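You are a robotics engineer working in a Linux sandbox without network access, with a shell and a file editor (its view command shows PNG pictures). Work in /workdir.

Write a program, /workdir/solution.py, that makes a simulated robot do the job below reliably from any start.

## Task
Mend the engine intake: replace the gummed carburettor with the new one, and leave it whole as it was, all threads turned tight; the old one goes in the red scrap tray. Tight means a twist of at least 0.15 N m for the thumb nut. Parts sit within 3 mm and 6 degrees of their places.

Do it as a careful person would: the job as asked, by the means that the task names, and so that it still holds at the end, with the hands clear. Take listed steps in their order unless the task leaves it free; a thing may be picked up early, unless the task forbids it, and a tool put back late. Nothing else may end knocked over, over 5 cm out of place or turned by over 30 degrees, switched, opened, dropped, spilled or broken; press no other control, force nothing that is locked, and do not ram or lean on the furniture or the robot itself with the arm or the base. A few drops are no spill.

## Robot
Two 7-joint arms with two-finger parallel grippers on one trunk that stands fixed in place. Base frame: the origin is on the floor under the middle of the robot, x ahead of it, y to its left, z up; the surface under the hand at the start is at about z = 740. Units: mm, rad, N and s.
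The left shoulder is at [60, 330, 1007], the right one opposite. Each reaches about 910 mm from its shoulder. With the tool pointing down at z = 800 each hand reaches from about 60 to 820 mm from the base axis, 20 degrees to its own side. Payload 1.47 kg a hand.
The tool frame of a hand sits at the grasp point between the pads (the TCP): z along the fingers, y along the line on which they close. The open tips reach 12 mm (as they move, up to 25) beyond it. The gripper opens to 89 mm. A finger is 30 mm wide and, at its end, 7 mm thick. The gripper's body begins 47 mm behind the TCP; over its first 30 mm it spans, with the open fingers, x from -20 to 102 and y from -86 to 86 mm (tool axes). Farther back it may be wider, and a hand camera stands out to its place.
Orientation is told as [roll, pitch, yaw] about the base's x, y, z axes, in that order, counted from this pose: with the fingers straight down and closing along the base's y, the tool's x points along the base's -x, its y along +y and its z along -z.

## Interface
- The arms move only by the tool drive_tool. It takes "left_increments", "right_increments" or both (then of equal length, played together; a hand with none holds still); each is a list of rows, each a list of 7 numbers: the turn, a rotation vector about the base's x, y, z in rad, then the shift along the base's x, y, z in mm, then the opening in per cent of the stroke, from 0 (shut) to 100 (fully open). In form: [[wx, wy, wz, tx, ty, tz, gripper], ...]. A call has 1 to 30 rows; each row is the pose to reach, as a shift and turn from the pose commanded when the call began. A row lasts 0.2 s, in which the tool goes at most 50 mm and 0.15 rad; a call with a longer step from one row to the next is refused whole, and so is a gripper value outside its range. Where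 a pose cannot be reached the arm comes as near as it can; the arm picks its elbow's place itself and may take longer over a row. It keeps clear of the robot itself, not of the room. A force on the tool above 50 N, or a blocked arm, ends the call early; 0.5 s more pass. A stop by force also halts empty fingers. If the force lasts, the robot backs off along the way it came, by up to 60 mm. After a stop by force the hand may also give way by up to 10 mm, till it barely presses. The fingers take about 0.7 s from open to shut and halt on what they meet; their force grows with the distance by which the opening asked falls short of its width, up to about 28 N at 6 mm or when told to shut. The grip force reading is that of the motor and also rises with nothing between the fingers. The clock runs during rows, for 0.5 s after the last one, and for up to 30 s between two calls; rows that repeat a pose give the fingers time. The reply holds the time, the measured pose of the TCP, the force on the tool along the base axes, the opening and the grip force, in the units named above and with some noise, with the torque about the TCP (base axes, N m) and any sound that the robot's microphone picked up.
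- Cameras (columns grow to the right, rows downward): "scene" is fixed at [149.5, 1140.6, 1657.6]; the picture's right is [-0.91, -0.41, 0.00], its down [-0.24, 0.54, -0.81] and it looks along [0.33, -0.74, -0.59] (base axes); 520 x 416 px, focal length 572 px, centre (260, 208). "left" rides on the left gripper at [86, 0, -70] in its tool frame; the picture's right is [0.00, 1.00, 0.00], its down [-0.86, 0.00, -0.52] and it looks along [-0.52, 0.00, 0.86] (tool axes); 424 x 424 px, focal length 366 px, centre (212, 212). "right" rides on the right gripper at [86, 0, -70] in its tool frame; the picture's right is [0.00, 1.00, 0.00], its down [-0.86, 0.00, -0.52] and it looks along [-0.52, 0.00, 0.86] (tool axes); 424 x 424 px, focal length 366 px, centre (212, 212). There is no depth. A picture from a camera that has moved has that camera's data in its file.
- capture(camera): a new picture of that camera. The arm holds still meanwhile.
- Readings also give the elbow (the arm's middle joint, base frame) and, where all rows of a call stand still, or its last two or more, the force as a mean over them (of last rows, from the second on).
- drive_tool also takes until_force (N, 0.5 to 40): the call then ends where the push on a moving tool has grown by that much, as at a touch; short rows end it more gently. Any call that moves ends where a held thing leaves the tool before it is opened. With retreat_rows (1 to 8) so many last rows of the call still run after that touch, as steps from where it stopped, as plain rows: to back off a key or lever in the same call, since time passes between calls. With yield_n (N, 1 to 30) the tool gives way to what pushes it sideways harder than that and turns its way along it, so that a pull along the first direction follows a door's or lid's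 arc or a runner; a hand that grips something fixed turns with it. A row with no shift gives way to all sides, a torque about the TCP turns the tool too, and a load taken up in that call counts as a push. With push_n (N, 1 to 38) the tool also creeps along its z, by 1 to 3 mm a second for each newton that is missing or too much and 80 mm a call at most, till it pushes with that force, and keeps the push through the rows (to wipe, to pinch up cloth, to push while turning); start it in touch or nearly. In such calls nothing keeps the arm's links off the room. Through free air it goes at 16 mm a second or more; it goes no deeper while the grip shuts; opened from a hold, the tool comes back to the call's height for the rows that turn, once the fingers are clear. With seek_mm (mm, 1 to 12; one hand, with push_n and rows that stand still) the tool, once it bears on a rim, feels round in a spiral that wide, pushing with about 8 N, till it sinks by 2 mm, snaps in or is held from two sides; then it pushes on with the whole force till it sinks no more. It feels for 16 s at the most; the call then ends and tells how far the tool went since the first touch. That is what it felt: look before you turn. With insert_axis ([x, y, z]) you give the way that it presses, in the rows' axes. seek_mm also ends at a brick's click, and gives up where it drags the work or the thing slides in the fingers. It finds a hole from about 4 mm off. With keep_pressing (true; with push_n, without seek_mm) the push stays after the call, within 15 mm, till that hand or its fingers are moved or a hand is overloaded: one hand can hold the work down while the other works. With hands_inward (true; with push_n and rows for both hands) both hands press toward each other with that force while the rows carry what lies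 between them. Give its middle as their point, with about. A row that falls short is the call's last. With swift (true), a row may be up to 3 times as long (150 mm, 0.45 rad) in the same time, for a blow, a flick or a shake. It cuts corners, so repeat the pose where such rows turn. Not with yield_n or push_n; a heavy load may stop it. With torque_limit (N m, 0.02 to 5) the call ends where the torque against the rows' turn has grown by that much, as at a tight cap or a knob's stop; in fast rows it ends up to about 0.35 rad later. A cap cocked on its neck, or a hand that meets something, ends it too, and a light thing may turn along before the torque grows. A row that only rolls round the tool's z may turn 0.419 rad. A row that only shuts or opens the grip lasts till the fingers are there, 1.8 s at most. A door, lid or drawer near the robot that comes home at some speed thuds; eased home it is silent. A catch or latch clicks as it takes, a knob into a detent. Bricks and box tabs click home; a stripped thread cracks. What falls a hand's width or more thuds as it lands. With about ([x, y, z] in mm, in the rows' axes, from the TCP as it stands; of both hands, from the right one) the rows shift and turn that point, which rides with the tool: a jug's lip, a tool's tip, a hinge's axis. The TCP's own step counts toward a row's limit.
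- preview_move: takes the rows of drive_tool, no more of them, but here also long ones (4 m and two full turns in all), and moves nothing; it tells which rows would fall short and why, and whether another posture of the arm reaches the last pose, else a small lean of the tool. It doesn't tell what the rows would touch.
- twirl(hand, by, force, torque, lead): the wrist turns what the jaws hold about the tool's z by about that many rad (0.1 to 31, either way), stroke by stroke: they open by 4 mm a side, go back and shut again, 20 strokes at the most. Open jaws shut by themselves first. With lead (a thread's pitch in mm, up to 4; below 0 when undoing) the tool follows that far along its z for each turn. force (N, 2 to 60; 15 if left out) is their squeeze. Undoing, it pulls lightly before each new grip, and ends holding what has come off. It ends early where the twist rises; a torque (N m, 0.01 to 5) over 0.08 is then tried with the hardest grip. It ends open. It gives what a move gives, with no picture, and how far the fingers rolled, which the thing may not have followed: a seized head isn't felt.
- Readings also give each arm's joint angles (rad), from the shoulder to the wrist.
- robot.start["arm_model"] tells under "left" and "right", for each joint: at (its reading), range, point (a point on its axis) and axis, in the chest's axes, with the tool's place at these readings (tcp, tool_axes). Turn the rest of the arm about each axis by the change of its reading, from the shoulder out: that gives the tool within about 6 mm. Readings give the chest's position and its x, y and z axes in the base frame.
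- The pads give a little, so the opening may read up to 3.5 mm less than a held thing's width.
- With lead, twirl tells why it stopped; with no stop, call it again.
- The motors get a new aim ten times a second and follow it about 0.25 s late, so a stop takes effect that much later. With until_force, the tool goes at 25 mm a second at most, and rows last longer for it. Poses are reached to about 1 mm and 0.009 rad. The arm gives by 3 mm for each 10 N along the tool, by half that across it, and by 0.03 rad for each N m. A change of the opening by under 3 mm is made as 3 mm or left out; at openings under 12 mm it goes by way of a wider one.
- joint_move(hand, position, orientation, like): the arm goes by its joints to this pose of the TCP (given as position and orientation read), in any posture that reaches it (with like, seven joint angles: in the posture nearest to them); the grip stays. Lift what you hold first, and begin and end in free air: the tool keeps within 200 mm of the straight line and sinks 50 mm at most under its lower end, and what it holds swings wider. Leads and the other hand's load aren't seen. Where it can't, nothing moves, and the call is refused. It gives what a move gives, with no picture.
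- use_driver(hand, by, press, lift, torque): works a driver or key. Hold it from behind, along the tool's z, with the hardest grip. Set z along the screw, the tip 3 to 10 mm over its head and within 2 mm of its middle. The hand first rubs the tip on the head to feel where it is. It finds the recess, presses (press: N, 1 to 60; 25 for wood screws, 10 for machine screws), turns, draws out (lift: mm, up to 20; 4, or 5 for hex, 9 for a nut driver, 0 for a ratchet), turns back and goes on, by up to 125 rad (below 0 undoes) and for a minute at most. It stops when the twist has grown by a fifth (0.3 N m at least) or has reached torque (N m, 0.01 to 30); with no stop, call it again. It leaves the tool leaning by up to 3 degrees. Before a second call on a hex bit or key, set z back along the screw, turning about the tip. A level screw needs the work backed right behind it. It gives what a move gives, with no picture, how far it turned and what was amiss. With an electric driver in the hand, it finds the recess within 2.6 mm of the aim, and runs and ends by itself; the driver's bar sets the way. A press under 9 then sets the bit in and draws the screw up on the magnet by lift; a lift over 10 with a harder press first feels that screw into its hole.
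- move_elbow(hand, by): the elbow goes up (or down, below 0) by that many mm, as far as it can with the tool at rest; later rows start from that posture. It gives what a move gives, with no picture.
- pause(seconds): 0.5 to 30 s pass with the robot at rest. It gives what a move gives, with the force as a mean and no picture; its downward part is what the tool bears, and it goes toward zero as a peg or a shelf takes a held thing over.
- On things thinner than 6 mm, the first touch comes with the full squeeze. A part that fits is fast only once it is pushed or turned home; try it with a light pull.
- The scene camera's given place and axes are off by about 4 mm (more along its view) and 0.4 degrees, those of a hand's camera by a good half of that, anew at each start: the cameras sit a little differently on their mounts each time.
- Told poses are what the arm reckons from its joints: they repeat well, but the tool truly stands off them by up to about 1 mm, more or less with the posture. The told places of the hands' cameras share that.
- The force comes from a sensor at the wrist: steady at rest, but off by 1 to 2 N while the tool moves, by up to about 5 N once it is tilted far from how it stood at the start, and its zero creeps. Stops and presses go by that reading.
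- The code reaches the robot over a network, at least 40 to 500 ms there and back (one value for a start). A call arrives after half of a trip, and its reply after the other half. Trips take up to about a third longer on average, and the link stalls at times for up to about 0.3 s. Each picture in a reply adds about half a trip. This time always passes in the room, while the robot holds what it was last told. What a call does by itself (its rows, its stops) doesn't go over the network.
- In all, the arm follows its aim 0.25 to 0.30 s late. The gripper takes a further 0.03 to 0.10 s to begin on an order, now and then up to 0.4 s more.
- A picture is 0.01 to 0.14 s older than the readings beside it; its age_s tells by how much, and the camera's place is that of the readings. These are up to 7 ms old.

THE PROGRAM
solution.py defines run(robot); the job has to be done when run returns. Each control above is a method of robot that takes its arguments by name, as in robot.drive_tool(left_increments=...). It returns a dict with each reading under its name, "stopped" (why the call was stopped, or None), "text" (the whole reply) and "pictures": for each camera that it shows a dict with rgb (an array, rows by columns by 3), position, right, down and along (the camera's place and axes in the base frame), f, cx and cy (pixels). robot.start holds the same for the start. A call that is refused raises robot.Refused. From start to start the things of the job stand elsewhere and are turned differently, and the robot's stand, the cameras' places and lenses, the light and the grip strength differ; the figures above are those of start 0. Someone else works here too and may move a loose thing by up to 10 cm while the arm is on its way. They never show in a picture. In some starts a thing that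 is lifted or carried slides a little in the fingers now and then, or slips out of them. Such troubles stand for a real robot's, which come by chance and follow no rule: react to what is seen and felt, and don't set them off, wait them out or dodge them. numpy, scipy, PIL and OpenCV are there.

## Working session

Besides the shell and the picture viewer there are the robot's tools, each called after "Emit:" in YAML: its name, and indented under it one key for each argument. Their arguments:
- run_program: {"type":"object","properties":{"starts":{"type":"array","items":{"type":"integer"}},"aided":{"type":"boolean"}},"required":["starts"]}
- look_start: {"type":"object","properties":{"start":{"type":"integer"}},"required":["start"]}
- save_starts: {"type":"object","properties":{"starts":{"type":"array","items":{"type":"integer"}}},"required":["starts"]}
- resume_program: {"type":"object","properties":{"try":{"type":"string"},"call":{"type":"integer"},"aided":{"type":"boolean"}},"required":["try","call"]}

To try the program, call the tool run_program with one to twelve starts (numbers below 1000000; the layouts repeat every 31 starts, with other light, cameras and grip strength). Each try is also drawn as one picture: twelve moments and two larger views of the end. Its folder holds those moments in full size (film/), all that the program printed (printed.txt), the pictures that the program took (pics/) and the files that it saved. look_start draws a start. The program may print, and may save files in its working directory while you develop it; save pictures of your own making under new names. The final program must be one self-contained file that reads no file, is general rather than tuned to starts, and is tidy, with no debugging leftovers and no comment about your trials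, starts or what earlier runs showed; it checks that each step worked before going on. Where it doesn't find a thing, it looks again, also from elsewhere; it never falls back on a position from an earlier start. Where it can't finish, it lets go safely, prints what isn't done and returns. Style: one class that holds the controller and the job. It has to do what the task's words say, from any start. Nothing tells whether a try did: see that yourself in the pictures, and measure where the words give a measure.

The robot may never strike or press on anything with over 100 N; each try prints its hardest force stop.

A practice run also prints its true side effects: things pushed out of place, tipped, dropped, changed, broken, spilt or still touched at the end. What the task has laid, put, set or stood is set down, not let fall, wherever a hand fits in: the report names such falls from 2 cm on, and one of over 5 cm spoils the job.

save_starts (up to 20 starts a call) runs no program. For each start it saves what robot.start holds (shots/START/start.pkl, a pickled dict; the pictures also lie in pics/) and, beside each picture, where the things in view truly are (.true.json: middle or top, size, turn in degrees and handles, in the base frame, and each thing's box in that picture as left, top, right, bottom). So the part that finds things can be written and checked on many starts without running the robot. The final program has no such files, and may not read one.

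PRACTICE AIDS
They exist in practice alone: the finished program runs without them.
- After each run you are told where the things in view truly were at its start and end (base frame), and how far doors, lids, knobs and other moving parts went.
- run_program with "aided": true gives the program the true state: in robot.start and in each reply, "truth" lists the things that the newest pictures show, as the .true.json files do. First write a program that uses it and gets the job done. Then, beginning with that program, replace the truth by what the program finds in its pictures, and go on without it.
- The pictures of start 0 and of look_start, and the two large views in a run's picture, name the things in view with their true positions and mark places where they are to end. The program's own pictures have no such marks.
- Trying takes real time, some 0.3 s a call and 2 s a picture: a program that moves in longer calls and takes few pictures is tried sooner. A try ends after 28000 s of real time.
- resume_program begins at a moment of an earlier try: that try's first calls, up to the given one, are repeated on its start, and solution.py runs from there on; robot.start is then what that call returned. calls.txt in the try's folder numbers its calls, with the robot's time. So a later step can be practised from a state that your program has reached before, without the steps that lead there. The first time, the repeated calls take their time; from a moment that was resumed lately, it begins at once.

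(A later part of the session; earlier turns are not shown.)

```bash
cd /workdir; cat dev/parts/a_geometry.py dev/parts/b_shapes.py
```

```text
"""Replace the gummed carburettor of an engine intake with the new one.

Lengths are in mm and angles in rad; a pose is a 4 x 4 matrix. The frame of a part lies in the
middle of its top face, with x along the line of the studs, y to the back and z up. The pieces
of the air cleaner all share the frame of its cover.
"""
from itertools import islice, product
from types import SimpleNamespace

import cv2
import numpy as np
from numpy.linalg import inv, norm
from scipy.ndimage import maximum_filter1d
from scipy.spatial import ConvexHull
from scipy.spatial.transform import Rotation

# ------------------------------------------------------------------------------------ geometry

DOWN = np.diag([-1.0, 1.0, -1.0, 1.0])  # the tool at yaw 0 with its fingers straight down


def pose(shift=(0, 0, 0), turn=(0, 0, 0)):
    matrix = np.eye(4)
    matrix[:3, :3] = cv2.Rodrigues(np.array(turn, float))[0]
    matrix[:3, 3] = shift
    return matrix


def upright(x=0, y=0, z=0, yaw=0):
    return pose((x, y, z), (0, 0, yaw))


def apply(matrix, points):
    """Points moved by a pose, or by each of a stack of poses."""
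    shift = matrix[:3, 3] if matrix.ndim == 2 else matrix[:, None, :3, 3]
    return np.asarray(points, float) @ np.swapaxes(matrix[..., :3, :3], -1, -2) + shift


def dot(first, second):
    return (first * second).sum(-1)


def unit(vectors):
    return vectors / (norm(vectors, axis=-1, keepdims=True) + 1e-12)


def turn_of(matrix):
    return Rotation.from_matrix(matrix[:3, :3]).as_rotvec()


def way_between(start, goal):
    """The turn and the shift, in the base frame, that lead from one pose to another."""
    return np.r_[turn_of(goal @ inv(start)), goal[:3, 3] - start[:3, 3]]


def yaw_of(matrix):
    return np.arctan2(matrix[1, 0] - matrix[0, 1], matrix[0, 0] + matrix[1, 1])


def tilt_of(matrix):
    return np.arccos(np.clip(matrix[..., 2, 2], -1, 1))


def wrap(angle):
    return (angle + np.pi) % (2 * np.pi) - np.pi


def raised(matrix, by):
    return upright(z=by) @ matrix


def apart(first, second):
    """The level distance between two poses."""
    return norm(first[:2, 3] - second[:2, 3])


def agree(first, second, distance, angle):
    way = way_between(first, second)
    return norm(way[3:]) < distance and norm(way[:3]) < angle


# -------------------------------------------------------------------------------------- shapes

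RED, TEAL, GREY, DARK, BROWN, GREEN, YELLOW = range(7)
STUDS = (-27.0, 27.0)
SIGHT_STEP = np.pi / 12  # between the directions from which a shape's visible points are listed


def circle(radius, x=0.0, y=0.0, corners=24):
    angles = np.arange(corners) * 2 * np.pi / corners
    return np.c_[x + radius * np.cos(angles), y + radius * np.sin(angles)]


def hull(*outlines):
    return cv2.convexHull(np.vstack(outlines).astype(np.float32))[:, 0].astype(float)


def oval(radius):
    return hull(*(circle(radius, x, corners=12) for x in STUDS))


def oblong(xs, ys):
    return hull(list(product(xs, ys)))


def rim(outline, z, count):
    """Points along a sharp, level edge. Each has a place, a direction and no normal."""
    closed = np.vstack([outline, outline[:1]])
    sides = np.diff(closed, axis=0)
    length = np.r_[0, np.cumsum(norm(sides, axis=1))]
    along = (np.arange(count) + 0.5) * length[-1] / count
    side = np.searchsorted(length, along) - 1
    points = np.zeros((count, 3, 3))
    points[:, 1, :2] = unit(sides[side])
    points[:, 0, :2] = closed[side] + points[:, 1, :2] * (along - length[side])[:, None]
    points[:, 0, 2] = z
    return points


def flank(outline, heights):
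    """Points on a round wall with their normals; they make an edge where the sight grazes them."""
    normals = unit(outline - outline.mean(0))
    return np.array([((*point, z), (0, 0, 1), (*normal, 0))
                     for point, normal in zip(outline, normals) for z in heights])


def body(outline, top, bottom, edges=(), colours=(), frame=np.eye(4)):
    """A convex prism with its edge points and its coloured spots, given as (colour, xs, ys, zs)."""
    edges = np.concatenate([np.zeros((0, 3, 3)), *edges]) @ frame[:3, :3].T
    edges[:, 0] += frame[:3, 3]
    spots = [(*apply(frame, place), colour) for colour, *axes in colours for place in product(*axes)]
    corners = apply(frame, [(*point, z) for point in outline for z in (top, bottom)])
    return SimpleNamespace(corners=corners, edges=edges, spots=np.reshape(spots, (-1, 4)))


def shown(form, eye):
    """Which of a shape's edge points, and then of its spots, are seen from a point in its frame."""
    points = np.vstack([form.edges[:, 0], form.spots[:, :3]])
    rays = unit(eye - points)
    seen = np.ones(len(points), bool)
    sideways = norm(np.cross(rays[:len(form.edges)], form.edges[:, 1]), axis=1)
    facing = dot(rays[:len(form.edges)], form.edges[:, 2]) / (sideways + 1e-9)
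    seen[:len(form.edges)] = (sideways > 0.3) & (facing > -0.05) & (facing < 0.22)
    for planes in form.solids:
        rate = rays[seen] @ planes[:, :3].T + 1e-9
        distance = -(points[seen] @ planes[:, :3].T + planes[:, 3]) / rate
        enter = np.where(rate < 0, distance, 0).max(1)
        seen[seen] = np.where(rate > 0, distance, np.inf).min(1) - enter < 2
    return seen


def shape(bodies, period, turns=(np.eye(4),)):
    """What a part looks like, with its period of symmetry and the turns in which it can rest."""
    corners = np.vstack([each.corners for each in bodies])
    form = SimpleNamespace(
        edges=np.concatenate([each.edges for each in bodies]),
        spots=np.vstack([each.spots for each in bodies]),
        solids=[np.unique(ConvexHull(each.corners).equations.round(4), axis=0) for each in bodies],
        corners=corners, box=np.array([corners.min(0), corners.max(0)]), period=period,
        rests=[raised(turn, -apply(turn, corners)[:, 2].min()) for turn in turns])
    form.shown = np.array([[shown(form, apply(upright(yaw=around) @ pose(turn=(0, down, 0)), (0, 0, 300)))
                            for around in np.arange(24) * SIGHT_STEP]
                           for down in np.arange(13) * SIGHT_STEP])
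    return form


def thumb_nut(frame=np.eye(4)):
    head, hub = circle(12.4), circle(6.7)
    return [body(head, -1.2, -13.3, frame=frame,
                 edges=[rim(head, -1.2, 20), rim(head, -13.3, 20), flank(head, (-3, -6, -9, -12))],
                 colours=[(DARK, (-12.3, 12.3), (0,), (-4, -10)), (DARK, (0,), (-12.3, 12.3), (-4, -10)),
                          (DARK, (-7, 7), (-7, 7), (-13.3,))]),
            body(circle(11.5), 0, -1.2, frame=frame,
                 edges=[rim(circle(11.5), 0, 28), rim(circle(3.1), 0, 20)],
                 colours=[(DARK, (-6, 6), (-6, 6), (0,))]),
            body(hub, -13.3, -18, frame=frame,
                 edges=[rim(hub, -18, 20), rim(hub, -13.8, 16), rim(circle(3.1), -18, 12)])]


def patch(xs, ys, z, colour, frame):
    """A small, flat and coloured rectangle."""
    spots = [np.linspace(*span, count)[1:-1] for span, count in ((xs, 6), (ys, 4))]
    return body(oblong(xs, ys), z, z - 0.5, [rim(oblong(xs, ys), z, 28)], [(colour, *spots, (z,))], frame)


def carburettor(metal, brass, label):
    flange = hull(circle(18), *(circle(9, x, corners=12) for x in STUDS))
    flanges = [body(flange, 0, -6.5, frame=frame,
                    edges=[rim(flange, 0, 72), rim(flange, -6.5, 48), rim(circle(8.9), -0.8, 28),
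                           *(rim(circle(3.4, x), -0.8, 14) for x in STUDS)],
                    colours=[(metal, (-17, 17), (-5, 5), (0,)), (metal, (0,), (-13.5, 13.5), (0,)),
                             (metal, (-17, 17), (-13, 13), (-3.2,))])
               for frame in (np.eye(4), pose((0, 0, -50), (np.pi, 0, 0)))]
    tubes = [body(circle(6.5, x), -6.5, -43.5, [flank(circle(6.5, x), np.linspace(-10, -40, 6))])
             for x in STUDS]
    front, back = (pose((0, 0, -25), (side * np.pi / 2, 0, 0)) for side in (1, -1))
    bowl = body(circle(19.3), 40.5, 22, [flank(circle(19.3), (24, 28, 32, 36, 40))],
                [(brass, (-6, -2, 2, 6), (-18.8,), (28, 35))], front)
    face = body(circle(16.5), 42.7, 40.5, [rim(circle(16.5), 42.5, 32)], frame=front)
    return shape([*flanges, *tubes, bowl, face, body(circle(14), -6.5, -43.5),
                  patch((-12.5, 12.5), (6.5, 14.5), 43, label, front),
                  patch((-11.5, 11.5), (-37.3, -26.3), -5, label, np.eye(4)),
                  patch((-3, 15.5), (2.5, 10.5), 25, DARK, back)], 2 * np.pi,
                 [np.eye(4), DOWN, *(pose(turn=(np.pi / 2, 0, 0)) @ upright(yaw=turn)
                                     for turn in (0, -1.19, 1.19, -2.63, 2.63))])


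def ring(outer, inner, top, colour):
    """A piece of the air cleaner that stands on the filter base and has an oval wall."""
    middle = (outer + inner) / 2
    return body(oval(outer), top, -39,
                [rim(oval(outer), top, 72), rim(oval(inner), top, 56), rim(oval(outer), -39, 48)],
                [(colour, (-20, 0, 20), (-middle, middle), (top,)),
                 (colour, (-27 - middle, 27 + middle), (0,), (top,))])


COVER = body(oval(29.7), 0, -39, [rim(oval(29.7), 0, 112), rim(oval(29.7), -39.2, 64),
                                  *(rim(circle(3.5, x), -0.3, 16) for x in STUDS)],
             [(RED, (-40, -15, 15, 40), (-19, 19), (0,))])
FOAM, ELEMENT, COLLAR = ring(26.5, 21.5, -6, YELLOW), ring(21, 14, -3, BROWN), ring(13.5, 11, -27, DARK)
PLATE = body(oval(29.7), -39, -44, [rim(oval(29.7), z, 72) for z in (-39, -44)],
             [(DARK, (-20, 0, 20), (-24, -17.5, 17.5, 24), (-39,)), (DARK, (-51, 51), (0,), (-39,))])
TRAY_OUTLINE = hull(*(circle(10, x, y) for x in (-65, 65) for y in (-50, 50)))

NUT = shape(thumb_nut(), 0, [pose(turn=(0, turn, 0)) for turn in (0, 0.7, np.pi / 2, np.pi)])
CLEANER = shape([COVER, body(oval(29.7), -39, -44)], np.pi)
STACKS = [shape([PLATE, *rings], np.pi) for rings in ([COLLAR], [ELEMENT], [ELEMENT, FOAM])]
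INTAKE = shape([COVER, *thumb_nut(upright(STUDS[0], 0, 18)), *thumb_nut(upright(STUDS[1], 0, 18))], np.pi)
OLD_CARBURETTOR = carburettor(BROWN, BROWN, RED)
NEW_CARBURETTOR = carburettor(GREY, YELLOW, GREEN)
TRAY = shape([body(TRAY_OUTLINE, 0, -35, [rim(TRAY_OUTLINE, 0, 96), rim(TRAY_OUTLINE, -35, 48)],
                   [(RED, (-60, -30, 30, 60), (-45, 0, 45), (0,))])], np.pi)
```

```bash
cd /workdir; cat dev/parts/c_vision.py
```

```text
# -------------------------------------------------------------------------------------- vision

WAYS = 8  # edge directions told apart in a search


def make_view(picture):
    """A picture with its camera, its colour classes and the strength and direction of its edges."""
    rgb = picture["rgb"].astype(np.float32)
    red, green, blue = cv2.GaussianBlur(rgb, (0, 0), 0.8).transpose(2, 0, 1)
    total = red + green + blue + 30
    warm, yellow = (red - green) / total, (green - blue) / total
    grey = (abs(warm) < 0.06) & (abs(yellow) < 0.045)
    colours = np.array([(warm > 0.07) & (yellow < 0.45 * warm),
                        (warm < -0.025) & (yellow > 0) & (yellow < 0.035 - 0.4 * warm),
                        grey & (total > 240),
                        (abs(red - green) < 14 + 0.02 * total) & (abs(yellow) < 0.045) & (total < 420),
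                        (warm > 0.01) & (yellow > 0.03) & (yellow > 0.45 * warm),
                        (warm < -0.02) & (yellow > 0.02 - 0.3 * warm) & (blue > red),
                        (yellow > 0.08) & (abs(warm) < 0.5 * yellow)], np.float32)
    for lettered in (RED, GREEN):
        colours[lettered] = cv2.morphologyEx(colours[lettered], cv2.MORPH_CLOSE, np.ones((7, 7)))
    tone = cv2.GaussianBlur(np.log(rgb + 40), (0, 0), 0.8)
    dx, dy = (cv2.Scharr(tone, -1, *order) / 32 for order in ((1, 0), (0, 1)))
    camera = np.eye(4)
    axes = np.array([picture[name] for name in ("right", "down", "along")]).T
    camera[:3, :3] = Rotation.from_matrix(axes).as_matrix()
    camera[:3, 3] = picture["position"]
    return SimpleNamespace(pose=camera, f=picture["f"], colours=colours,
                           centre=np.array([picture["cx"], picture["cy"]]) - 0.5,
                           slope=np.dstack([(dx * dx).sum(2), (dx * dy).sum(2), (dy * dy).sum(2)]))


def pixels(view, points):
    """Where points, given in the camera's frame, show in the picture."""
    return points[..., :2] / np.maximum(points[..., 2:], 1) * view.f + view.centre


def in_picture(view, at):
    return ((at > 1) & (at < np.array(view.slope.shape[1::-1]) - 2)).all(-1)


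def read_layers(view, layers, layer, at, outside):
    inside = in_picture(view, at)
    column, row = np.moveaxis((at * inside[..., None] + 0.5).astype(int), -1, 0)
    return np.where(inside, layers[layer, row, column], outside)


def contrast(slope, across):
    """The contrast of an edge that is crossed in the given direction; 1 is just a clear one."""
    xx, xy, yy = np.moveaxis(slope, -1, 0)
    x, y = across[..., 0], across[..., 1]
    square = np.maximum(xx * x * x + 2 * xy * x * y + yy * y * y, 0)
    return np.sqrt(square * (square / np.maximum(xx + yy, square + 1e-9)) ** 3) / 0.04


def saturated(value):
    return value ** 2 / (1 + value ** 2)


def project_edges(view, edges, turn, shift):
    """The pixels of edge points and the directions in which the edges are crossed there."""
    place, way, _ = np.moveaxis(edges @ turn.T, 1, 0)
    place = place + shift[..., None, :]
    at = pixels(view, place)
    return at, unit(pixels(view, place + 0.1 * way) - at)[..., ::-1] * (1, -1)


def colour_match(view, form, turn, shift, visible):
    """The share of a part's visible spots that have their colour."""
    at = pixels(view, form.spots[:, :3] @ turn.T + shift[..., None, :])
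    match = read_layers(view, view.colours, form.spots[:, 3].astype(int), at, 0.5)
    return dot(match, visible) / np.maximum(visible.sum(-1), 1)


def nearest_edges(view, form, seen, reach):
    """For a part at a pose in the camera's frame: the picture's edge next to each of its own."""
    edges = form.edges[shown(form, inv(seen)[:3, 3])[:len(form.edges)]]
    at, across = project_edges(view, edges, seen[:3, :3], seen[:3, 3])
    inside = in_picture(view, at)
    steps = np.arange(-2.5 * reach - 0.5, 2.5 * reach + 0.6, 0.5)
    line = (at[:, None] + across[:, None] * steps[:, None]).astype(np.float32)
    sharp = contrast(cv2.remap(view.slope, line, None, cv2.INTER_CUBIC), across[:, None])
    before, here, after = sharp[:, :-2], sharp[:, 1:-1], sharp[:, 2:]
    offset = steps[1:-1] + 0.25 * (after - before) / np.maximum(2 * here - before - after, 1e-6)
    peak = (here >= before) & (here > after)
    weight = peak * saturated(here / reach ** 0.5) * np.exp(-0.5 * np.minimum((offset / reach) ** 2, 50))
    best = np.arange(len(at)), weight.argmax(1)
    target = at + across * (offset * peak)[best][:, None]
    return edges[inside, 0], target[inside], across[inside], weight[best][inside]


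def fit(form, views, model, spread, reach):
    """Adjust parameters, each expected within its spread, till a part's edges meet the pictures'.

    model(parameters) gives the part's pose in the frame of each view's camera. Returns the
    parameters and the share of the edges that were found.
    """
    spread = np.array(spread, float)
    values = np.zeros(len(spread))
    for width in np.r_[np.geomspace(max(reach, 1), 1, 7), 1, 1]:
        matches = [nearest_edges(view, form, seen, width)
                   for view, seen in zip(views, model(values * spread))]

        def misfit(trial):
            errors = [trial * 0.7 * width]
            for view, seen, match in zip(views, model(trial * spread), matches):
                points, target, across, weight = match
                errors.append(dot(pixels(view, apply(seen, points)) - target, across) * np.sqrt(weight))
            return np.concatenate(errors)

        now = misfit(values)
        slopes = np.array([misfit(values + step) - now for step in np.eye(len(values)) * 1e-3])
        values = values - np.linalg.lstsq(slopes.T * 1e3, now, rcond=None)[0]
    weights = np.concatenate([match[3] for match in matches])
    return values * spread, weights.sum() / max(len(weights), 50)


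def refine(view, form, guess, spread, reach):
    """A part's pose near a guess, and a score from 0 to 1 for its edges and colours.

    The spread tells how far it may be off: three shifts and three turns in the base frame.
    """
    def moved(by):
        result = pose(turn=by[3:]) @ guess
        result[:3, 3] = guess[:3, 3] + by[:3]
        return result

    to_camera = inv(view.pose)
    by, edges = fit(form, [view], lambda values: [to_camera @ moved(values)], spread, reach)
    seen = to_camera @ moved(by)
    visible = shown(form, inv(seen)[:3, 3])[len(form.edges):]
    return moved(by), edges * (0.4 + 0.6 * colour_match(view, form, seen[:3, :3], seen[:3, 3], visible))


def sight_lines(turn, shifts):
    """For a part at some places in the camera's frame: the index into its list of visible points."""
    x, y, z = (-shifts @ turn).T
    return (np.round(np.arctan2(np.hypot(x, y), z) / SIGHT_STEP).astype(int),
            np.round(np.arctan2(y, x) / SIGHT_STEP).astype(int))


def recognise(view, form, poses, offsets, step, spread):
    """Try some poses of a part, each shifted by all offsets. Returns the best few with their scores."""
    to_camera, count = inv(view.pose), len(form.edges)
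    offsets = offsets @ to_camera[:3, :3].T
    trials = [(seen[:3, :3], offsets + seen[:3, 3]) for seen in to_camera @ np.array(poses)]
    colour = np.array([colour_match(view, form, *trial, form.shown[..., count:][sight_lines(*trial)])
                       * in_picture(view, pixels(view, trial[1])) for trial in trials])
    likely = colour >= np.clip(colour.max(initial=0) - 0.35, 0.3, 0.5)
    if not likely.any():
        return []
    slack = max(step * view.f / np.median(trials[0][1][likely.any(0), 2]), 2)
    angles = np.arange(WAYS) * np.pi / WAYS
    layers = np.array([cv2.dilate(saturated(contrast(view.slope, across)).astype(np.float32),
                                  np.ones((int(slack / 1.5) * 2 + 1,) * 2))
                       for across in np.c_[np.cos(angles), np.sin(angles)]])
    layers -= 0.6 * layers.mean(0)
    score = np.full(colour.shape, -1.0)
    for index, (turn, shifts) in enumerate(trials):
        chosen = np.flatnonzero(likely[index])
        visible = form.shown[..., :count:2][sight_lines(turn, shifts[chosen])]
        at, across = project_edges(view, form.edges[::2][visible.any(0)], turn, shifts[chosen])
        way = np.round(np.arctan2(across[..., 1], across[..., 0]) * WAYS / np.pi).astype(int) % WAYS
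        edges = dot(read_layers(view, layers, way, at, 0.15), visible[:, visible.any(0)])
        score[index, chosen] = edges / np.maximum(visible.sum(1), 1) + 0.4 * colour[index, chosen]
    found = []
    while len(found) < 8 and score.max() > 0:
        index, place = np.unravel_index(score.argmax(), score.shape)
        seen = np.eye(4)
        seen[:3, :3], seen[:3, 3] = trials[index][0], trials[index][1][place]
        found.append(refine(view, form, view.pose @ seen, spread, slack))
        similar = [np.trace(turn.T @ seen[:3, :3]) > 2.75 for turn, _ in trials]
        score[np.ix_(similar, norm(offsets - offsets[place], axis=1) < 2.5 * step)] = -1
    return found


def find_resting(view, form, rests, middle, radius, play=1.0, taken=()):
    """Look for a part in any of some resting poses round a point, but off the taken points."""
    size, level = form.box[1, 0], apply(rests[0], form.box.mean(0))[2]
    grain = norm(view.pose[:3, 3] - (*middle, level)) / view.f
    step = max(1.2 + 0.07 * size, 2 * grain)
    steps = np.arange(-radius, radius + 1, step)
    offsets = np.array(np.meshgrid(steps + middle[0], steps + middle[1], 0.0)).reshape(3, -1).T
    for point in taken:
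        offsets = offsets[norm(offsets[:, :2] - point, axis=1) > 18]
    seen = apply(inv(view.pose), offsets + (0, 0, level))
    table = view.colours[TEAL].astype(np.uint8)
    depths = np.array([cv2.distanceTransform(mask, cv2.DIST_L2, 3) for mask in (table, 1 - table)])
    inside, outside = (read_layers(view, depths, layer, pixels(view, seen), np.inf) * seen[:, 2] / view.f
                       for layer in (0, 1))
    offsets = offsets[(seen[:, 2] > 20) & (inside < 0.5 * size) & (outside < size + max(200 - radius, 40))]
    poses = []
    for rest in rests:
        period = form.period if abs(rest[2, 2]) > 0.99 else 2 * np.pi
        poses += [upright(yaw=yaw) @ rest for yaw in np.arange(0, max(period - 0.01, 0.01), np.pi / 18)]
    return recognise(view, form, poses, offsets, step, (20, 20, play, 1e-6, 1e-6, 0.3))


def best_of(candidates):
    return max(candidates, key=lambda candidate: candidate[1], default=(None, 0.0))


def find_held(view, form, tool, expected):
    """Look for a part between the pads, where it may have slid and swung from its expected pose."""
    spread = (5, 5, 5, 0.1, 0.1, 0.1)
    found = refine(view, form, expected, spread, 3)
    if norm((inv(expected) @ found[0])[2, :2]) < 0.04:
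        found = refine(view, form, expected, (5, 5, 2, 1e-6, 1e-6, 0.1), 3)
    if found[1] > 0.65:
        return found
    slides = list(product(np.arange(-12, 13, 1.5), (-1.5, 0, 1.5), np.arange(-6, 16, 1.5)))
    swings = [expected @ pose(turn=tool[:3, 1] @ expected[:3, :3] * swing)
              for swing in np.arange(-10, 11) * 0.05]
    return best_of([found, *recognise(view, form, swings, slides @ tool[:3, :3].T, 1.2, spread)])
```

```bash
cd /workdir; cat dev/parts/d_arms.py
```

```text
# ---------------------------------------------------------------------------------------- arms

STROKE = 89.0
UPPER_ARM, FOREARM, HAND, WRIST_OFFSET = 297.7, 351.1, 247.0, 76.0
REACH = 636.0  # from the shoulder to the wrist, a little short of full stretch
ROLL = 2.8  # the usable range of the last joint, either way
GRIPPER_CORNERS = np.array([*product((-20, 102), (-86, 86), (-47,)), (-45, -86, -77), (-45, 86, -77)])


def make_arm(start, name, side):
    shoulder = np.array(start["arm_model"][name]["point"][0]) @ np.array(start["chest axes"])
    return SimpleNamespace(name=name, side=side, shoulder=shoulder + start["chest position"],
                           opening=STROKE, load=None, held=STROKE, parked=False)


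def wrist_of(arm, tool):
    """The wrist's place as seen from the shoulder, and the way in which the hand stands off it."""
    fingers = tool[..., :3, 2]
    hub = tool[..., :3, 3] - HAND * fingers - arm.shoulder
    spoke = unit(hub - dot(hub, fingers)[..., None] * fingers)
    return hub - WRIST_OFFSET * spoke, spoke


def roll_of(arm, tool):
    """The angle of the last joint at a pose of the tool."""
    _, spoke = wrist_of(arm, tool)
    return arm.side * np.arctan2(dot(spoke, tool[..., :3, 1]), dot(spoke, tool[..., :3, 0]))


def rolled_to(arm, tool, roll):
    """The pose turned about the fingers till the last joint is at an angle."""
    return tool @ upright(yaw=arm.side * (roll_of(arm, tool) - roll))


def pointing_down(arm, point, roll):
    return rolled_to(arm, pose(point) @ DOWN, roll)


def posture(arm, tool):
    """Rough joint angles for a pose of the tool, with the elbow straight above the arm's line."""
    wrist, _ = wrist_of(arm, tool)
    span = min(norm(wrist), REACH)
    lift = np.arccos((UPPER_ARM ** 2 + span ** 2 - FOREARM ** 2) / (2 * UPPER_ARM * span))
    bend = np.arccos((span ** 2 - UPPER_ARM ** 2 - FOREARM ** 2) / (2 * UPPER_ARM * FOREARM))
    shoulder, elbow = np.arccos(wrist[2] / norm(wrist)) - lift - 0.172, bend + 0.395
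    lean = np.arcsin(tool[:2, 2] @ unit(wrist[:2]))
    return [-arm.side * np.arctan2(wrist[1], wrist[0]), shoulder, 0.0, elbow, 0.0,
            np.pi - lean - shoulder - elbow, roll_of(arm, tool)]


def strain(arm, tool):
    """How awkward a pose of the tool is for an arm: 0 at best, infinite if it is out of reach."""
    wrist, _ = wrist_of(arm, tool)
    span, lean = norm(wrist, axis=-1), tilt_of(tool @ DOWN)
    roll = abs(roll_of(arm, tool)) + 0.3 * lean
    along_arm = abs(dot(tool[..., :2, 2], unit(wrist[..., :2])))
    cost = (0.05 * roll + 2 * np.maximum(roll - 2.3, 0) + np.maximum(span - 600, 0) / 40
            + 2 * lean * (1 + lean) + 10 * np.maximum(along_arm - 0.5, 0))
    cramped = norm(wrist[..., :2], axis=-1) < 150
    return np.where((span > REACH) | cramped | (roll > ROLL + 0.05), np.inf, cost)


def within_reach(arm, tool):
    """The pose itself, or the nearest one toward the shoulder that the arm reaches."""
    while norm(wrist_of(arm, tool)[0]) > REACH:
        tool = upright(*3 * unit(arm.shoulder[:2] - tool[:2, 3])) @ tool
    return tool


def lean_of(tool):
    """The turn that takes fingers which point straight down to those of a pose."""
    return unit(np.cross(tool[:3, 2], (0, 0, 1))) * tilt_of(tool @ DOWN)


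def path_between(arm, start, goal):
    """Poses along the straight line between two, turning the way that the last joint allows."""
    rolls = arm.roll + wrap(roll_of(arm, start) - arm.roll), roll_of(arm, goal)
    ends = np.array([(*tool[:3, 3], *lean_of(tool), roll) for tool, roll in zip((start, goal), rolls)])
    change = ends[1] - ends[0]
    count = int(max(norm(change[:3]) / 25, norm(change[3:]) / 0.11 + norm(change[:2]) / 50)) + 2
    return [rolled_to(arm, pose(step[:3], step[3:6]) @ DOWN, step[6])
            for step in np.linspace(*ends, count)]


def opening_for(width):
    return np.minimum(width + 20, 85.0)


def tips_at(opening):
    """How far the finger tips reach beyond the TCP."""
    return np.sqrt(55 ** 2 - (opening / 2 - 9) ** 2) - 30


def underside(tool, width):
    """The height of the hand's lowest point; the gripper's body counts with a margin."""
    x, y, z = np.moveaxis(tool[..., 2, :3], -1, 0)
    fingers = z * tips_at(width) - 15 * abs(x) - (width / 2 + 8) * abs(y)
    return tool[..., 2, 3] + np.minimum(fingers, (tool[..., 2, :3] @ GRIPPER_CORNERS.T).min(-1) - 8)


def clearance(arm, tool, width, points):
    """The distance to the nearest point from the forearm and the hand as it closes on a width."""
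    x, y, z = np.moveaxis(apply(inv(tool), points).astype(np.float32), -1, 0)
    y, width = abs(y), np.float32(width)[..., None]
    outside = opening_for(width) / 2 + np.where(z < -15, 20, 8)
    gaps = [np.maximum.reduce([abs(x) - 15, width / 2 - y, y - outside, z - tips_at(width), -47 - z]),
            np.maximum.reduce([x - 102, np.where(z < -77, -45, -20) - x, y - 86, z + 47, -300 - z])]
    wrist = wrist_of(arm, tool)[0][..., None, :]
    gaps += [norm(points - arm.shoulder - link, axis=-1) - 70 for link in (wrist, 0.8 * wrist + (0, 0, 25))]
    return np.minimum.reduce(gaps).min(-1, initial=200)


# --------------------------------------------------------------------------------------- parts

# Heights over the top of the air cleaner.
PASSAGE, NUT_TOP, STUD_TOP, CARBURETTOR_TOP, TABLE_TOP = 130.0, 18.0, 7.5, -44.0, -170.0
THREAD = 6.0  # how far a nut rides up its stud before it is free
PITCH = 1.0
TIGHT = 0.25  # N m
NUT_GRIP = upright(z=11) @ DOWN

ENGINE_POINTS = np.array([*product(np.linspace(-46, 46, 7), (-32, 32), (-108, -135)),
                          *product((-46, 46), (-16, 0, 16), (-108, -135)),
                          *product((-30, -15, 0, 15, 30), (-55, 55), (-122,)),
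                          *product((0,), (-70, 70), (-128,)),
                          *product(np.linspace(-85, 85, 9), np.linspace(-60, 60, 7), (-168,)),
                          *product(STUDS, (0,), np.linspace(-94, STUD_TOP, 8))])


def grips_round(frame, width, depth, effort=0.0, leans=np.arange(36) * np.pi / 18, slide=0.0):
    """Ways to grip across the y axis of a frame, with the tips so deep beyond its origin.

    Each has the tool's pose in the part's frame, the width between the pads and how much less it
    is liked than the best.
    """
    tips = pose((slide, 0, depth - tips_at(width)))
    return [(frame @ pose(turn=(0, lean, 0)) @ upright(yaw=yaw) @ DOWN @ tips, width, effort)
            for lean in leans for yaw in (0, np.pi)]


def nut_grips():
    return [grip for yaw in np.arange(6) * np.pi / 6 for slide in (0, -6, 6)
            for grip in grips_round(upright(z=-6.5, yaw=yaw), 24.7, 7.4, abs(slide) / 12, slide=slide)]


def carburettor_grips():
    """By the ears of the top flange or of both, by the flanges' faces, and over the bowl."""
    return [*grips_round(upright(z=-3, yaw=np.pi / 2), 72, 6, leans=np.arange(-3, 4) * np.pi / 18),
            *grips_round(upright(z=-25, yaw=np.pi / 2), 72, 20, 0.7),
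            *grips_round(upright(z=-10, yaw=np.pi / 2), 72, 14, 2.0),
            *grips_round(upright(z=-40, yaw=np.pi / 2), 72, 14, 2.0),
            *grips_round(pose((0, 0, -25), (np.pi / 2, 0, 0)), 50, 8, 1.0),
            *grips_round(pose((0, -9, -25)), 68, 14, 4.0)]


def side_grips(width, depth):
    return grips_round(np.eye(4), width, depth, leans=(0,))


def grip_table(grips):
    return np.array(grips, [("pose", float, (4, 4)), ("width", float), ("effort", float)])


def make_part(name, forms, grips, squeeze=0.0):
    """A loose thing that looks like one of some shapes. The fingers are told to shut to squeeze."""
    return SimpleNamespace(name=name, forms=forms, form=forms[0], grips=grip_table(grips),
                           squeeze=squeeze, pose=None, seat=None, lost=True, mounted=False)


def heights_of(form, place):
    """The heights of a shape's lowest and highest points."""
    heights = apply(place, form.corners)[:, 2]
    return heights.min(), heights.max()


def alike(found, known, period):
    """Of the poses that look the same as the one found, the one turned most like a known pose."""
    if known is None or found[:3, 2] @ known[:3, 2] < 0.9:
        return found
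    turn = yaw_of(inv(found) @ known)
    return found @ upright(yaw=round(turn / period) * period if period else turn)
```

```bash
cd /workdir; sed -n 1,420p dev/parts/e_job.py
```

```text
# ----------------------------------------------------------------------------------------- job

LIKELY, SURE = 0.33, 0.45  # the scores that are worth a close look, and that count as a sighting
REGRIP = 4.0  # the cost of setting a part down and taking it anew
CELL = 10.0
CELLS = np.stack(np.mgrid[200:951:CELL, -800:801:CELL], -1)


class IntakeRepair:
    """Drives the robot and does the job.

    A step that goes wrong raises RuntimeError and is tried again; a thing that is nowhere to be
    found raises LookupError, which ends the job.
    """

    def __init__(self, robot):
        self.robot = robot
        self.arms = [make_arm(robot.start, "left", 1), make_arm(robot.start, "right", -1)]
        self.note(robot.start)
        for arm in self.arms:
            arm.aim = arm.tool
            arm.mount = inv(arm.tool) @ make_view(robot.start["pictures"][arm.name]).pose
        self.main = self.arms[0]  # the arm that works on the engine
        self.engine = None  # the pose of the air cleaner when it is fitted
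        self.table = 740.0
        self.bare = np.zeros(CELLS.shape[:2], bool)  # where the table was seen to be free
        self.surveyed = False

        self.nuts = [make_part(f"{which} thumb nut", [NUT], nut_grips()) for which in ("first", "second")]
        self.old = make_part("gummed carburettor", [OLD_CARBURETTOR], carburettor_grips())
        self.new = make_part("new carburettor", [NEW_CARBURETTOR], carburettor_grips())
        self.tray = make_part("scrap tray", [TRAY], [])
        self.cleaner = make_part("air cleaner", [CLEANER], side_grips(59.5, 47.5))
        # The pieces of the air cleaner are handled singly only if it comes apart.
        self.cover = make_part("air cleaner cover", [shape([COVER], np.pi)], side_grips(59.5, 30))
        self.base = make_part("filter base", STACKS, side_grips(59.5, 47.5))
        self.filters = [make_part("paper element", [shape([ELEMENT], np.pi)], side_grips(42.2, 22)),
                        make_part("foam ring", [shape([FOAM], np.pi)], side_grips(50.5, 26), 48)]
        self.parts = [*self.nuts, self.old, self.new, self.tray,
                      self.cleaner, self.cover, self.base, *self.filters]

    # ---------------------------------------------------------------------------------- moving

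    def note(self, reply):
        for arm in self.arms:
            turn = Rotation.from_euler("xyz", reply[arm.name + "_orientation"]).as_rotvec()
            arm.tool = pose(reply[arm.name + "_position"], turn) @ DOWN
            arm.force = reply[arm.name + "_force"][2]
            arm.twist = reply[arm.name + "_wrist_torque"][2]
            arm.width = reply[arm.name + "_grip_width"]
            arm.roll = reply[arm.name + "_joint angles"][6]

    def call(self, arm, aim, control, **arguments):
        """Run one control that takes an arm to an aim. Returns whether it was stopped early."""
        try:
            reply = getattr(self.robot, control)(**arguments)
        except self.robot.Refused as refusal:
            raise RuntimeError(f"the robot refused a move ({refusal})") from refusal
        self.note(reply)
        arm.aim = arm.tool if reply["stopped"] or "push_n" in arguments else aim
        if arm.load and arm.width < arm.held - 8:
            part, arm.load = arm.load, None
            part.pose, part.lost, part.mounted = arm.tool @ inv(arm.grip), True, False
            raise RuntimeError(f"the {part.name} slipped out of the fingers")
        return bool(reply["stopped"])

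    def drive(self, arm, steps, **options):
        """Play rows, each a turn and a shift from the arm's aim."""
        rows = [[*map(float, step), float(arm.opening) / STROKE * 100] for step in steps]
        aim = pose(turn=rows[-1][:3]) @ arm.aim
        aim[:3, 3] = arm.aim[:3, 3] + rows[-1][3:6]
        return self.call(arm, aim, "drive_tool", **{arm.name + "_increments": rows}, **options)

    def move(self, arm, goal, step=25.0, **options):
        """Go straight to a pose, by so many mm a row. Returns whether the arm was stopped."""
        while True:
            way = way_between(arm.aim, goal)
            count = int(max(norm(way[:3]) / 0.14, norm(way[3:]) / step)) + 1
            steps = [way * row / count for row in range(1, min(count, 30) + 1)]
            stopped = self.drive(arm, steps, **options)
            if stopped or count <= 30:
                return stopped

    def reach(self, arm, goal, **options):
        """Go straight to a pose where nothing should be met."""
        if self.move(arm, goal, **options) or not agree(arm.tool, goal, 8, 0.1):
            arm.aim = arm.tool
            raise RuntimeError("the hand didn't get where it was sent")

    def settle(self, arm, goal):
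        """Take out what is left sideways between the measured pose and the goal."""
        for _ in range(4):
            if apart(arm.tool, goal) > 0.5:
                self.move(arm, upright(*0.6 * (goal - arm.tool)[:2, 3]) @ arm.aim)

    def feel_down(self, arm, goal, force):
        """Go down till a touch that is expected at the goal. Returns the height left over it."""
        if not self.move(arm, raised(goal, 6), until_force=force + 3):
            self.move(arm, raised(goal, -10), step=1.2, until_force=force)
        return arm.tool[2, 3] - goal[2, 3]

    def follow(self, arm, path):
        """Pass through poses that lie close together, except in height."""
        poses = []
        for before, after in zip([arm.aim, *path], path):
            count = int(norm(after[:3, 3] - before[:3, 3]) / 30) + 1
            poses += [pose((before - after)[:3, 3] * left / count) @ after
                      for left in reversed(range(count))]
        for first in range(0, len(poses), 16):
            if self.drive(arm, [way_between(arm.aim, each) for each in poses[first:first + 16]]):
                raise RuntimeError("the arm was stopped on its way")

    def carry(self, arm, goal):
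        """Take the load to a pose or over it, as low as what stands on the way allows."""
        obstacles = self.obstacles(but=arm.load)
        path = path_between(arm, arm.aim, self.cleared(arm, goal, obstacles))
        first, last = path[0][2, 3], path[-1][2, 3]
        heights = [self.cleared(arm, raised(tool, min(first, last) - tool[2, 3]), obstacles)[2, 3]
                   for tool in path]
        heights[0], heights[-1] = max(heights[0], first), last
        heights = np.minimum(np.maximum.accumulate(heights), np.maximum.accumulate(heights[::-1])[::-1])
        self.follow(arm, [within_reach(arm, raised(tool, height - tool[2, 3]))
                          for tool, height in zip(path, maximum_filter1d(heights, 3))])

    def turn(self, arm, angle, rise=0.0, axis=None, step=0.41, **options):
        """Turn the tool about an upright axis, its own unless another is given."""
        lever = np.zeros(3) if axis is None else arm.aim[:3, 3] - axis
        shares = np.linspace(0, 1, int(abs(angle) / step) + 2)[1:]
        return self.drive(arm, [(0, 0, share * angle,
                                 *apply(upright(z=share * rise, yaw=share * angle), lever) - lever)
                                for share in shares], **options)

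    def set_fingers(self, arm, opening):
        arm.opening = opening
        self.drive(arm, [np.zeros(6)])

    def rest(self, arm):
        self.call(arm, arm.aim, "pause", seconds=0.5)

    def passage(self, arm, tool):
        """The pose over a given one from which the hand clears all on the table."""
        height = self.table - TABLE_TOP + PASSAGE
        return within_reach(arm, raised(tool, max(height - tool[2, 3], 0)))

    def swing(self, arm, goal):
        """Rise to the height of passage and go over to a pose up there."""
        if arm.aim[2, 3] < self.passage(arm, arm.aim)[2, 3] - 5:
            if self.move(arm, self.passage(arm, arm.aim), step=35):
                raise RuntimeError("the arm was stopped on its way up")
        angles = Rotation.from_matrix((goal @ DOWN)[:3, :3]).as_euler("xyz")
        if self.call(arm, goal, "joint_move", hand=arm.name, position=goal[:3, 3].tolist(),
                     orientation=angles.tolist(), like=list(map(float, posture(arm, goal)))):
            raise RuntimeError("the arm was stopped on its way")

    def park(self, arm):
        if not arm.parked:
            self.swing(arm, upright(250, 480 * arm.side, self.table + 390, 1.2 * arm.side) @ DOWN)
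            arm.parked = True

    def go_to(self, arm, tool, opening):
        """Bring an empty hand to a pose from above, with the other arm out of the way."""
        for other in self.arms:
            if other is not arm:
                self.park(other)
        arm.parked = False
        self.swing(arm, self.passage(arm, tool))
        arm.opening = opening
        self.reach(arm, within_reach(arm, tool))

    # ---------------------------------------------------------------------------------- seeing

    def look(self, arm):
        self.rest(arm)
        view = make_view(self.robot.capture(camera=arm.name)["pictures"][arm.name])
        view.pose = arm.tool @ arm.mount
        self.map_table(view)
        return view

    def look_at_scene(self):
        for arm in self.arms:
            self.park(arm)
        view = make_view(self.robot.capture(camera="scene")["pictures"]["scene"])
        self.map_table(view)
        return view

    def looks_at(self, point, height):
        """Pictures of a point by the nearer hand from about so high over it, the best side first."""
        arm = min(self.arms, key=lambda each: norm(point - each.shoulder))
        obstacles, options = self.obstacles(), []
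        for roll in (-2.5, -0.85, 0.85, 2.5):
            tool = pointing_down(arm, point + (0, 0, height), roll) @ pose((0.6 * height - 44, 0, 0))
            tool = within_reach(arm, self.cleared(arm, tool, obstacles, 35))
            x, y, depth = apply(inv(tool @ arm.mount), point)
            options.append((np.hypot(x, y) / depth + depth / 500 + 0.05 * strain(arm, tool), tool))
        for cost, tool in sorted(options, key=lambda option: option[0]):
            if cost < np.inf:
                self.go_to(arm, tool, STROKE)
                yield self.look(arm)

    def wide_views(self, last=None):
        """Pictures, one after another, of the table round a place and then of all of it."""
        if last is not None:
            yield from islice(self.looks_at(np.r_[last[:2, 3], self.table], 300), 1)
        yield self.look_at_scene()
        for x, y in ((400, 150), (400, 450), (720, 450), (720, 150),
                     (720, -150), (720, -450), (400, -450), (400, -150)):
            yield from islice(self.looks_at(np.array([x, y, self.table]), 300), 1)
        if last is not None:
            yield from islice(self.looks_at(np.r_[self.engine[:2, 3], self.table], 300), 4)

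    def survey(self):
        """Look over all of the table for free room, unless that has been done."""
        if not self.surveyed:
            self.surveyed = True
            for _ in self.wide_views():
                pass

    def map_table(self, view):
        cells = apply(inv(view.pose), np.dstack([CELLS, np.full(CELLS.shape[:2], self.table)]))
        self.bare |= read_layers(view, view.colours, TEAL, pixels(view, cells), 0) > 0

    def doubt_table(self, point):
        self.bare &= norm(CELLS - point, axis=2) > 80

    def on_engine(self, place):
        return apart(place, self.engine) < 65 and place[2, 3] > self.table + 100

    def floor_at(self, part, place):
        """The height of what a part rests on at a place."""
        x, y, _ = (inv(self.engine) @ place)[:3, 3]
        if self.on_engine(place):
            on_stud = part.form is NUT and np.hypot(abs(x) - STUDS[1], y) < 6
            return heights_of(part.form, part.seat)[0] + THREAD * on_stud
        if part is not self.tray and self.in_tray(place):
            return self.table + 4
        return self.table + 6 * (abs(x) < 85 and abs(y) < 60)

    def in_tray(self, place):
        return not self.tray.lost and (abs((inv(self.tray.pose) @ place)[:2, 3]) < (72, 57)).all()

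    def candidates(self, part, view, near, radius):
        """What may be a part round a place in a picture: (pose, score, shape), the best first."""
        floor = self.floor_at(part, near)
        twins = [other.pose[:2, 3] for other in self.parts
                 if other is not part and not other.lost and np.allclose(other.form.box, part.form.box)]
        found = [(*each, form) for form in part.forms for each in find_resting(
            view, form, [raised(rest, floor) for rest in form.rests], near[:2, 3], radius, taken=twins)]
        side_up = np.zeros(3) if part.lost else part.pose[2, :3]
        return sorted(found, key=lambda each: -each[1] * (1.1 if each[0][2, :3] @ side_up > 0.9 else 1))

    def sight(self, part, view, near, radius):
        """Note a part's pose if a close picture shows it round a place. Returns whether it does."""
        place, score, form = [*self.candidates(part, view, near, radius), (near, 0.0, part.form)][0]
        leaning, better = refine(view, form, place, (5, 5, 5, 0.15, 0.15, 0.15), 4)
        if better > 1.2 * score:
            place, score = leaning, better
        else:
            place = raised(place, self.floor_at(part, place) - heights_of(form, place)[0])
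        part.lost = score < SURE
        if not part.lost:
            part.form, part.pose = form, alike(place, part.pose, form.period)
            part.mounted = (part.seat is not None
                            and agree(alike(place, part.seat, form.period), part.seat, 5, 0.15))
        return not part.lost

    def look_for(self, part, near, radius=45, sides=1):
        """Take a close look round a place, from up to so many sides, for a part."""
        views = self.looks_at(apply(near, part.form.box.mean(0)), 110 + part.form.box[1, 0])
        return any(self.sight(part, view, near, radius) for view in islice(views, sides))

    def spot(self, part, view, decoys):
        """Take a close look at what may be a part in a wide picture. Returns whether it is."""
        eye, along = view.pose[:3, 3], view.pose[:3, 2]
        distance = (self.table - eye[2]) / along[2]
        middle, limit = pose(eye + along * distance), len(decoys) + 2
        for place, score, _ in self.candidates(part, view, middle, min(0.8 * distance, 750)):
            if score > LIKELY and len(decoys) < limit and all(apart(place, each) > 30 for each in decoys):
                decoys.append(place)
                if self.look_for(part, place, sides=1 if score < SURE else 2):
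                    return True
        return False

    def search(self, part):
        """Look for a part where it was last, then everywhere. Returns whether it was found."""
        last, decoys = part.pose, []
        if last is not None and part.seat is not None and apart(last, self.engine) < 90:
            if self.look_for(part, raised(self.engine, part.seat[2, 3] - self.engine[2, 3]), 60, 2):
                return True
        views = self.wide_views(self.engine if last is None else last)
        if any(self.spot(part, view, decoys) for view in views):
            return True
        part.pose = None
        return False

    def locate(self, part):
        if part.lost and not self.search(part):
            raise LookupError(f"the {part.name} is nowhere to be seen")

    def review(self, part):
        """Make sure that a part still is where it was, or find it anew."""
        if not part.lost:
            self.look_for(part, part.pose)
        self.locate(part)

    def check_grip(self, arm):
        """Measure how the held part now lies between the fingers."""
        view = self.look(arm)
        found, score = find_held(view, arm.load.form, arm.tool, arm.tool @ inv(arm.grip))
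        if score < LIKELY:
            raise RuntimeError(f"the {arm.load.name} doesn't show between the fingers")
        arm.grip = inv(found) @ arm.tool

    # -------------------------------------------------------------------------------- planning

    def obstacles(self, but=None):
        """Points on all known things, and high up over the parts of the table that were never seen."""
        things = [part for part in self.parts if not part.lost]
        hidden = CELLS[::2, ::2][cv2.erode(1 - self.bare.astype(np.uint8), np.ones((9, 9)))[::2, ::2] > 0]
        for part in things:
            hidden = hidden[norm(hidden - part.pose[:2, 3], axis=1) > 45 + 1.5 * part.form.box[1, 0]]
        points = [apply(part.pose, part.form.edges[::2, 0]) for part in things if part is not but]
        if self.engine is not None:
            hidden = hidden[norm(hidden - self.engine[:2, 3], axis=1) > 160]
            points.append(apply(self.engine, ENGINE_POINTS))
        layers = self.table + np.resize((265, 60, 265, 160), len(hidden))
        return np.vstack([*points, np.c_[hidden, layers]])

    def cleared(self, arm, tool, obstacles, margin=12):
        """A pose, raised till the hand and its load are clear of the table and of all on it."""
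        obstacles = obstacles[norm(obstacles[:, :2] - tool[:2, 3], axis=1) < 420]
        while True:
            room = min(clearance(arm, tool, arm.held, obstacles), underside(tool, arm.held) - self.table)
            if arm.load:
                form, place = arm.load.form, tool @ inv(arm.grip)
                points = apply(inv(place), obstacles)
                room = min(room, heights_of(form, place)[0] - self.table,
                           np.maximum(form.box[0] - points, points - form.box[1]).max(1).min(initial=200))
            if room >= margin:
                return tool
            tool = raised(tool, 6)

    def costs(self, place, grips, obstacles):
        """How awkward it is for each arm to hold a part at a place with each grip, if it can at all."""
        fitted, tools = self.on_engine(place), place @ grips["pose"]
        gap = underside(tools, grips["width"]) - self.table
        steep = (tilt_of(tools @ DOWN) < (0.15 if fitted else 1.25)) & (abs(tools[:, 2, 1]) < 0.25)
        obstacles = obstacles[norm(obstacles[:, :2] - place[:2, 3], axis=1) < 420]
        costs = np.full((len(self.arms), len(grips)), np.inf)
        for arm, row in zip(self.arms, costs):
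            if arm is self.main or not fitted:
                cost = np.maximum(strain(arm, tools), strain(arm, raised(tools, 50))) + grips["effort"]
                wrist = wrist_of(arm, tools)[0][:, 2] + arm.shoulder[2] - self.table
                able = steep & (gap > -4) & (wrist > 120) & (cost < np.inf)
                room = clearance(arm, tools[able], grips["width"][able], obstacles)
                cost = cost[able] + np.maximum(-gap[able], 0) + np.maximum(15 - room, 0) / 5
                row[able] = np.where(room > -3, cost, np.inf)
        return costs

    def free_spots(self, part):
        """For one spot of bare table after another, the poses in which a part can rest there.

        Roomy spots near the engine come first.
        """
        bare = cv2.morphologyEx(self.bare.astype(np.uint8), cv2.MORPH_CLOSE, np.ones((5, 5)))
        room = cv2.distanceTransform(np.pad(bare, 1), cv2.DIST_L2, 5)[1:-1, 1:-1] * CELL
        room = np.minimum(room, norm(CELLS - self.engine[:2, 3], axis=2) - 70)
        for other in self.parts:
            if other is not part and not other.lost:
                room = np.minimum(room, norm(CELLS - other.pose[:2, 3], axis=2) - other.form.box[1, 0] + 15)
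        span = norm(CELLS - self.main.shoulder[:2], axis=2)
        merit = np.minimum(room, 125) - 0.15 * norm(CELLS - self.engine[:2, 3], axis=2)
        merit[(room < part.form.box[1, 0] + 45) | (span < 330) | (span > 620)] = -np.inf
        while merit.max() > -np.inf:
            cell = CELLS[np.unravel_index(merit.argmax(), merit.shape)]
            merit[norm(CELLS - cell, axis=2) < 50] = -np.inf
            yield [upright(*cell, self.table, yaw) @ rest
                   for rest in part.form.rests for yaw in np.arange(12) * np.pi / 6]

    def plan(self, part, goals):
        """The arm, the grip and the next place for a part on its way to one of its goals.

        Without goals any free spot will do. Where no hand gets there in one go, or the part lies
        on its side, the next place is a free spot at which it is taken anew.
        """
        obstacles = self.obstacles(but=part)
        first, *last = (self.costs(place, part.grips, obstacles) for place in [part.pose, *goals])
        options = []
        if goals and tilt_of(part.pose) < 0.2 and (first + last).min() < np.inf:
            options.append((first + last, goals))
        elif first.min() < np.inf:
            for stops in self.free_spots(part):
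                between = np.array([self.costs(stop, part.grips, obstacles) for stop in stops])
                onward = (between + np.min(last, 0)).min((1, 2)) if goals else np.zeros(len(stops))
                onward[tilt_of(np.array(stops)) > 0.2] = np.inf
                for _ in range(4):
                    by_grip = (between + onward[:, None, None]).min(0)
                    onward = np.minimum(onward, (between + by_grip).min((1, 2)) + REGRIP)
                total = first + between + onward[:, None, None] + 0.4 * len(options)
                if total.min() < np.inf:
                    options.append((total, stops))
                if len(options) == 4:
                    break
        if not options:
            part.lost = True
            self.survey()
            raise RuntimeError(f"no hand can take the {part.name} where it has to go")
        total, places = min(options, key=lambda option: option[0].min())
        place, arm, grip = np.unravel_index(total.argmin(), total.shape)
        return self.arms[arm], part.grips[grip], places[place]

    # -------------------------------------------------------------------------------- handling

    def take(self, part, goals=()):
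        """Pick a part up, following it if it has been moved. Returns the arm and where to go."""
        for _ in range(6):
            self.locate(part)
            arm, grip, goal = self.plan(part, goals)
            planned, tool = part.pose, part.pose @ grip["pose"]
            hover = max(heights_of(part.form, planned)[1] + 25 - underside(tool, grip["width"]), 45)
            arm.held = grip["width"]
```

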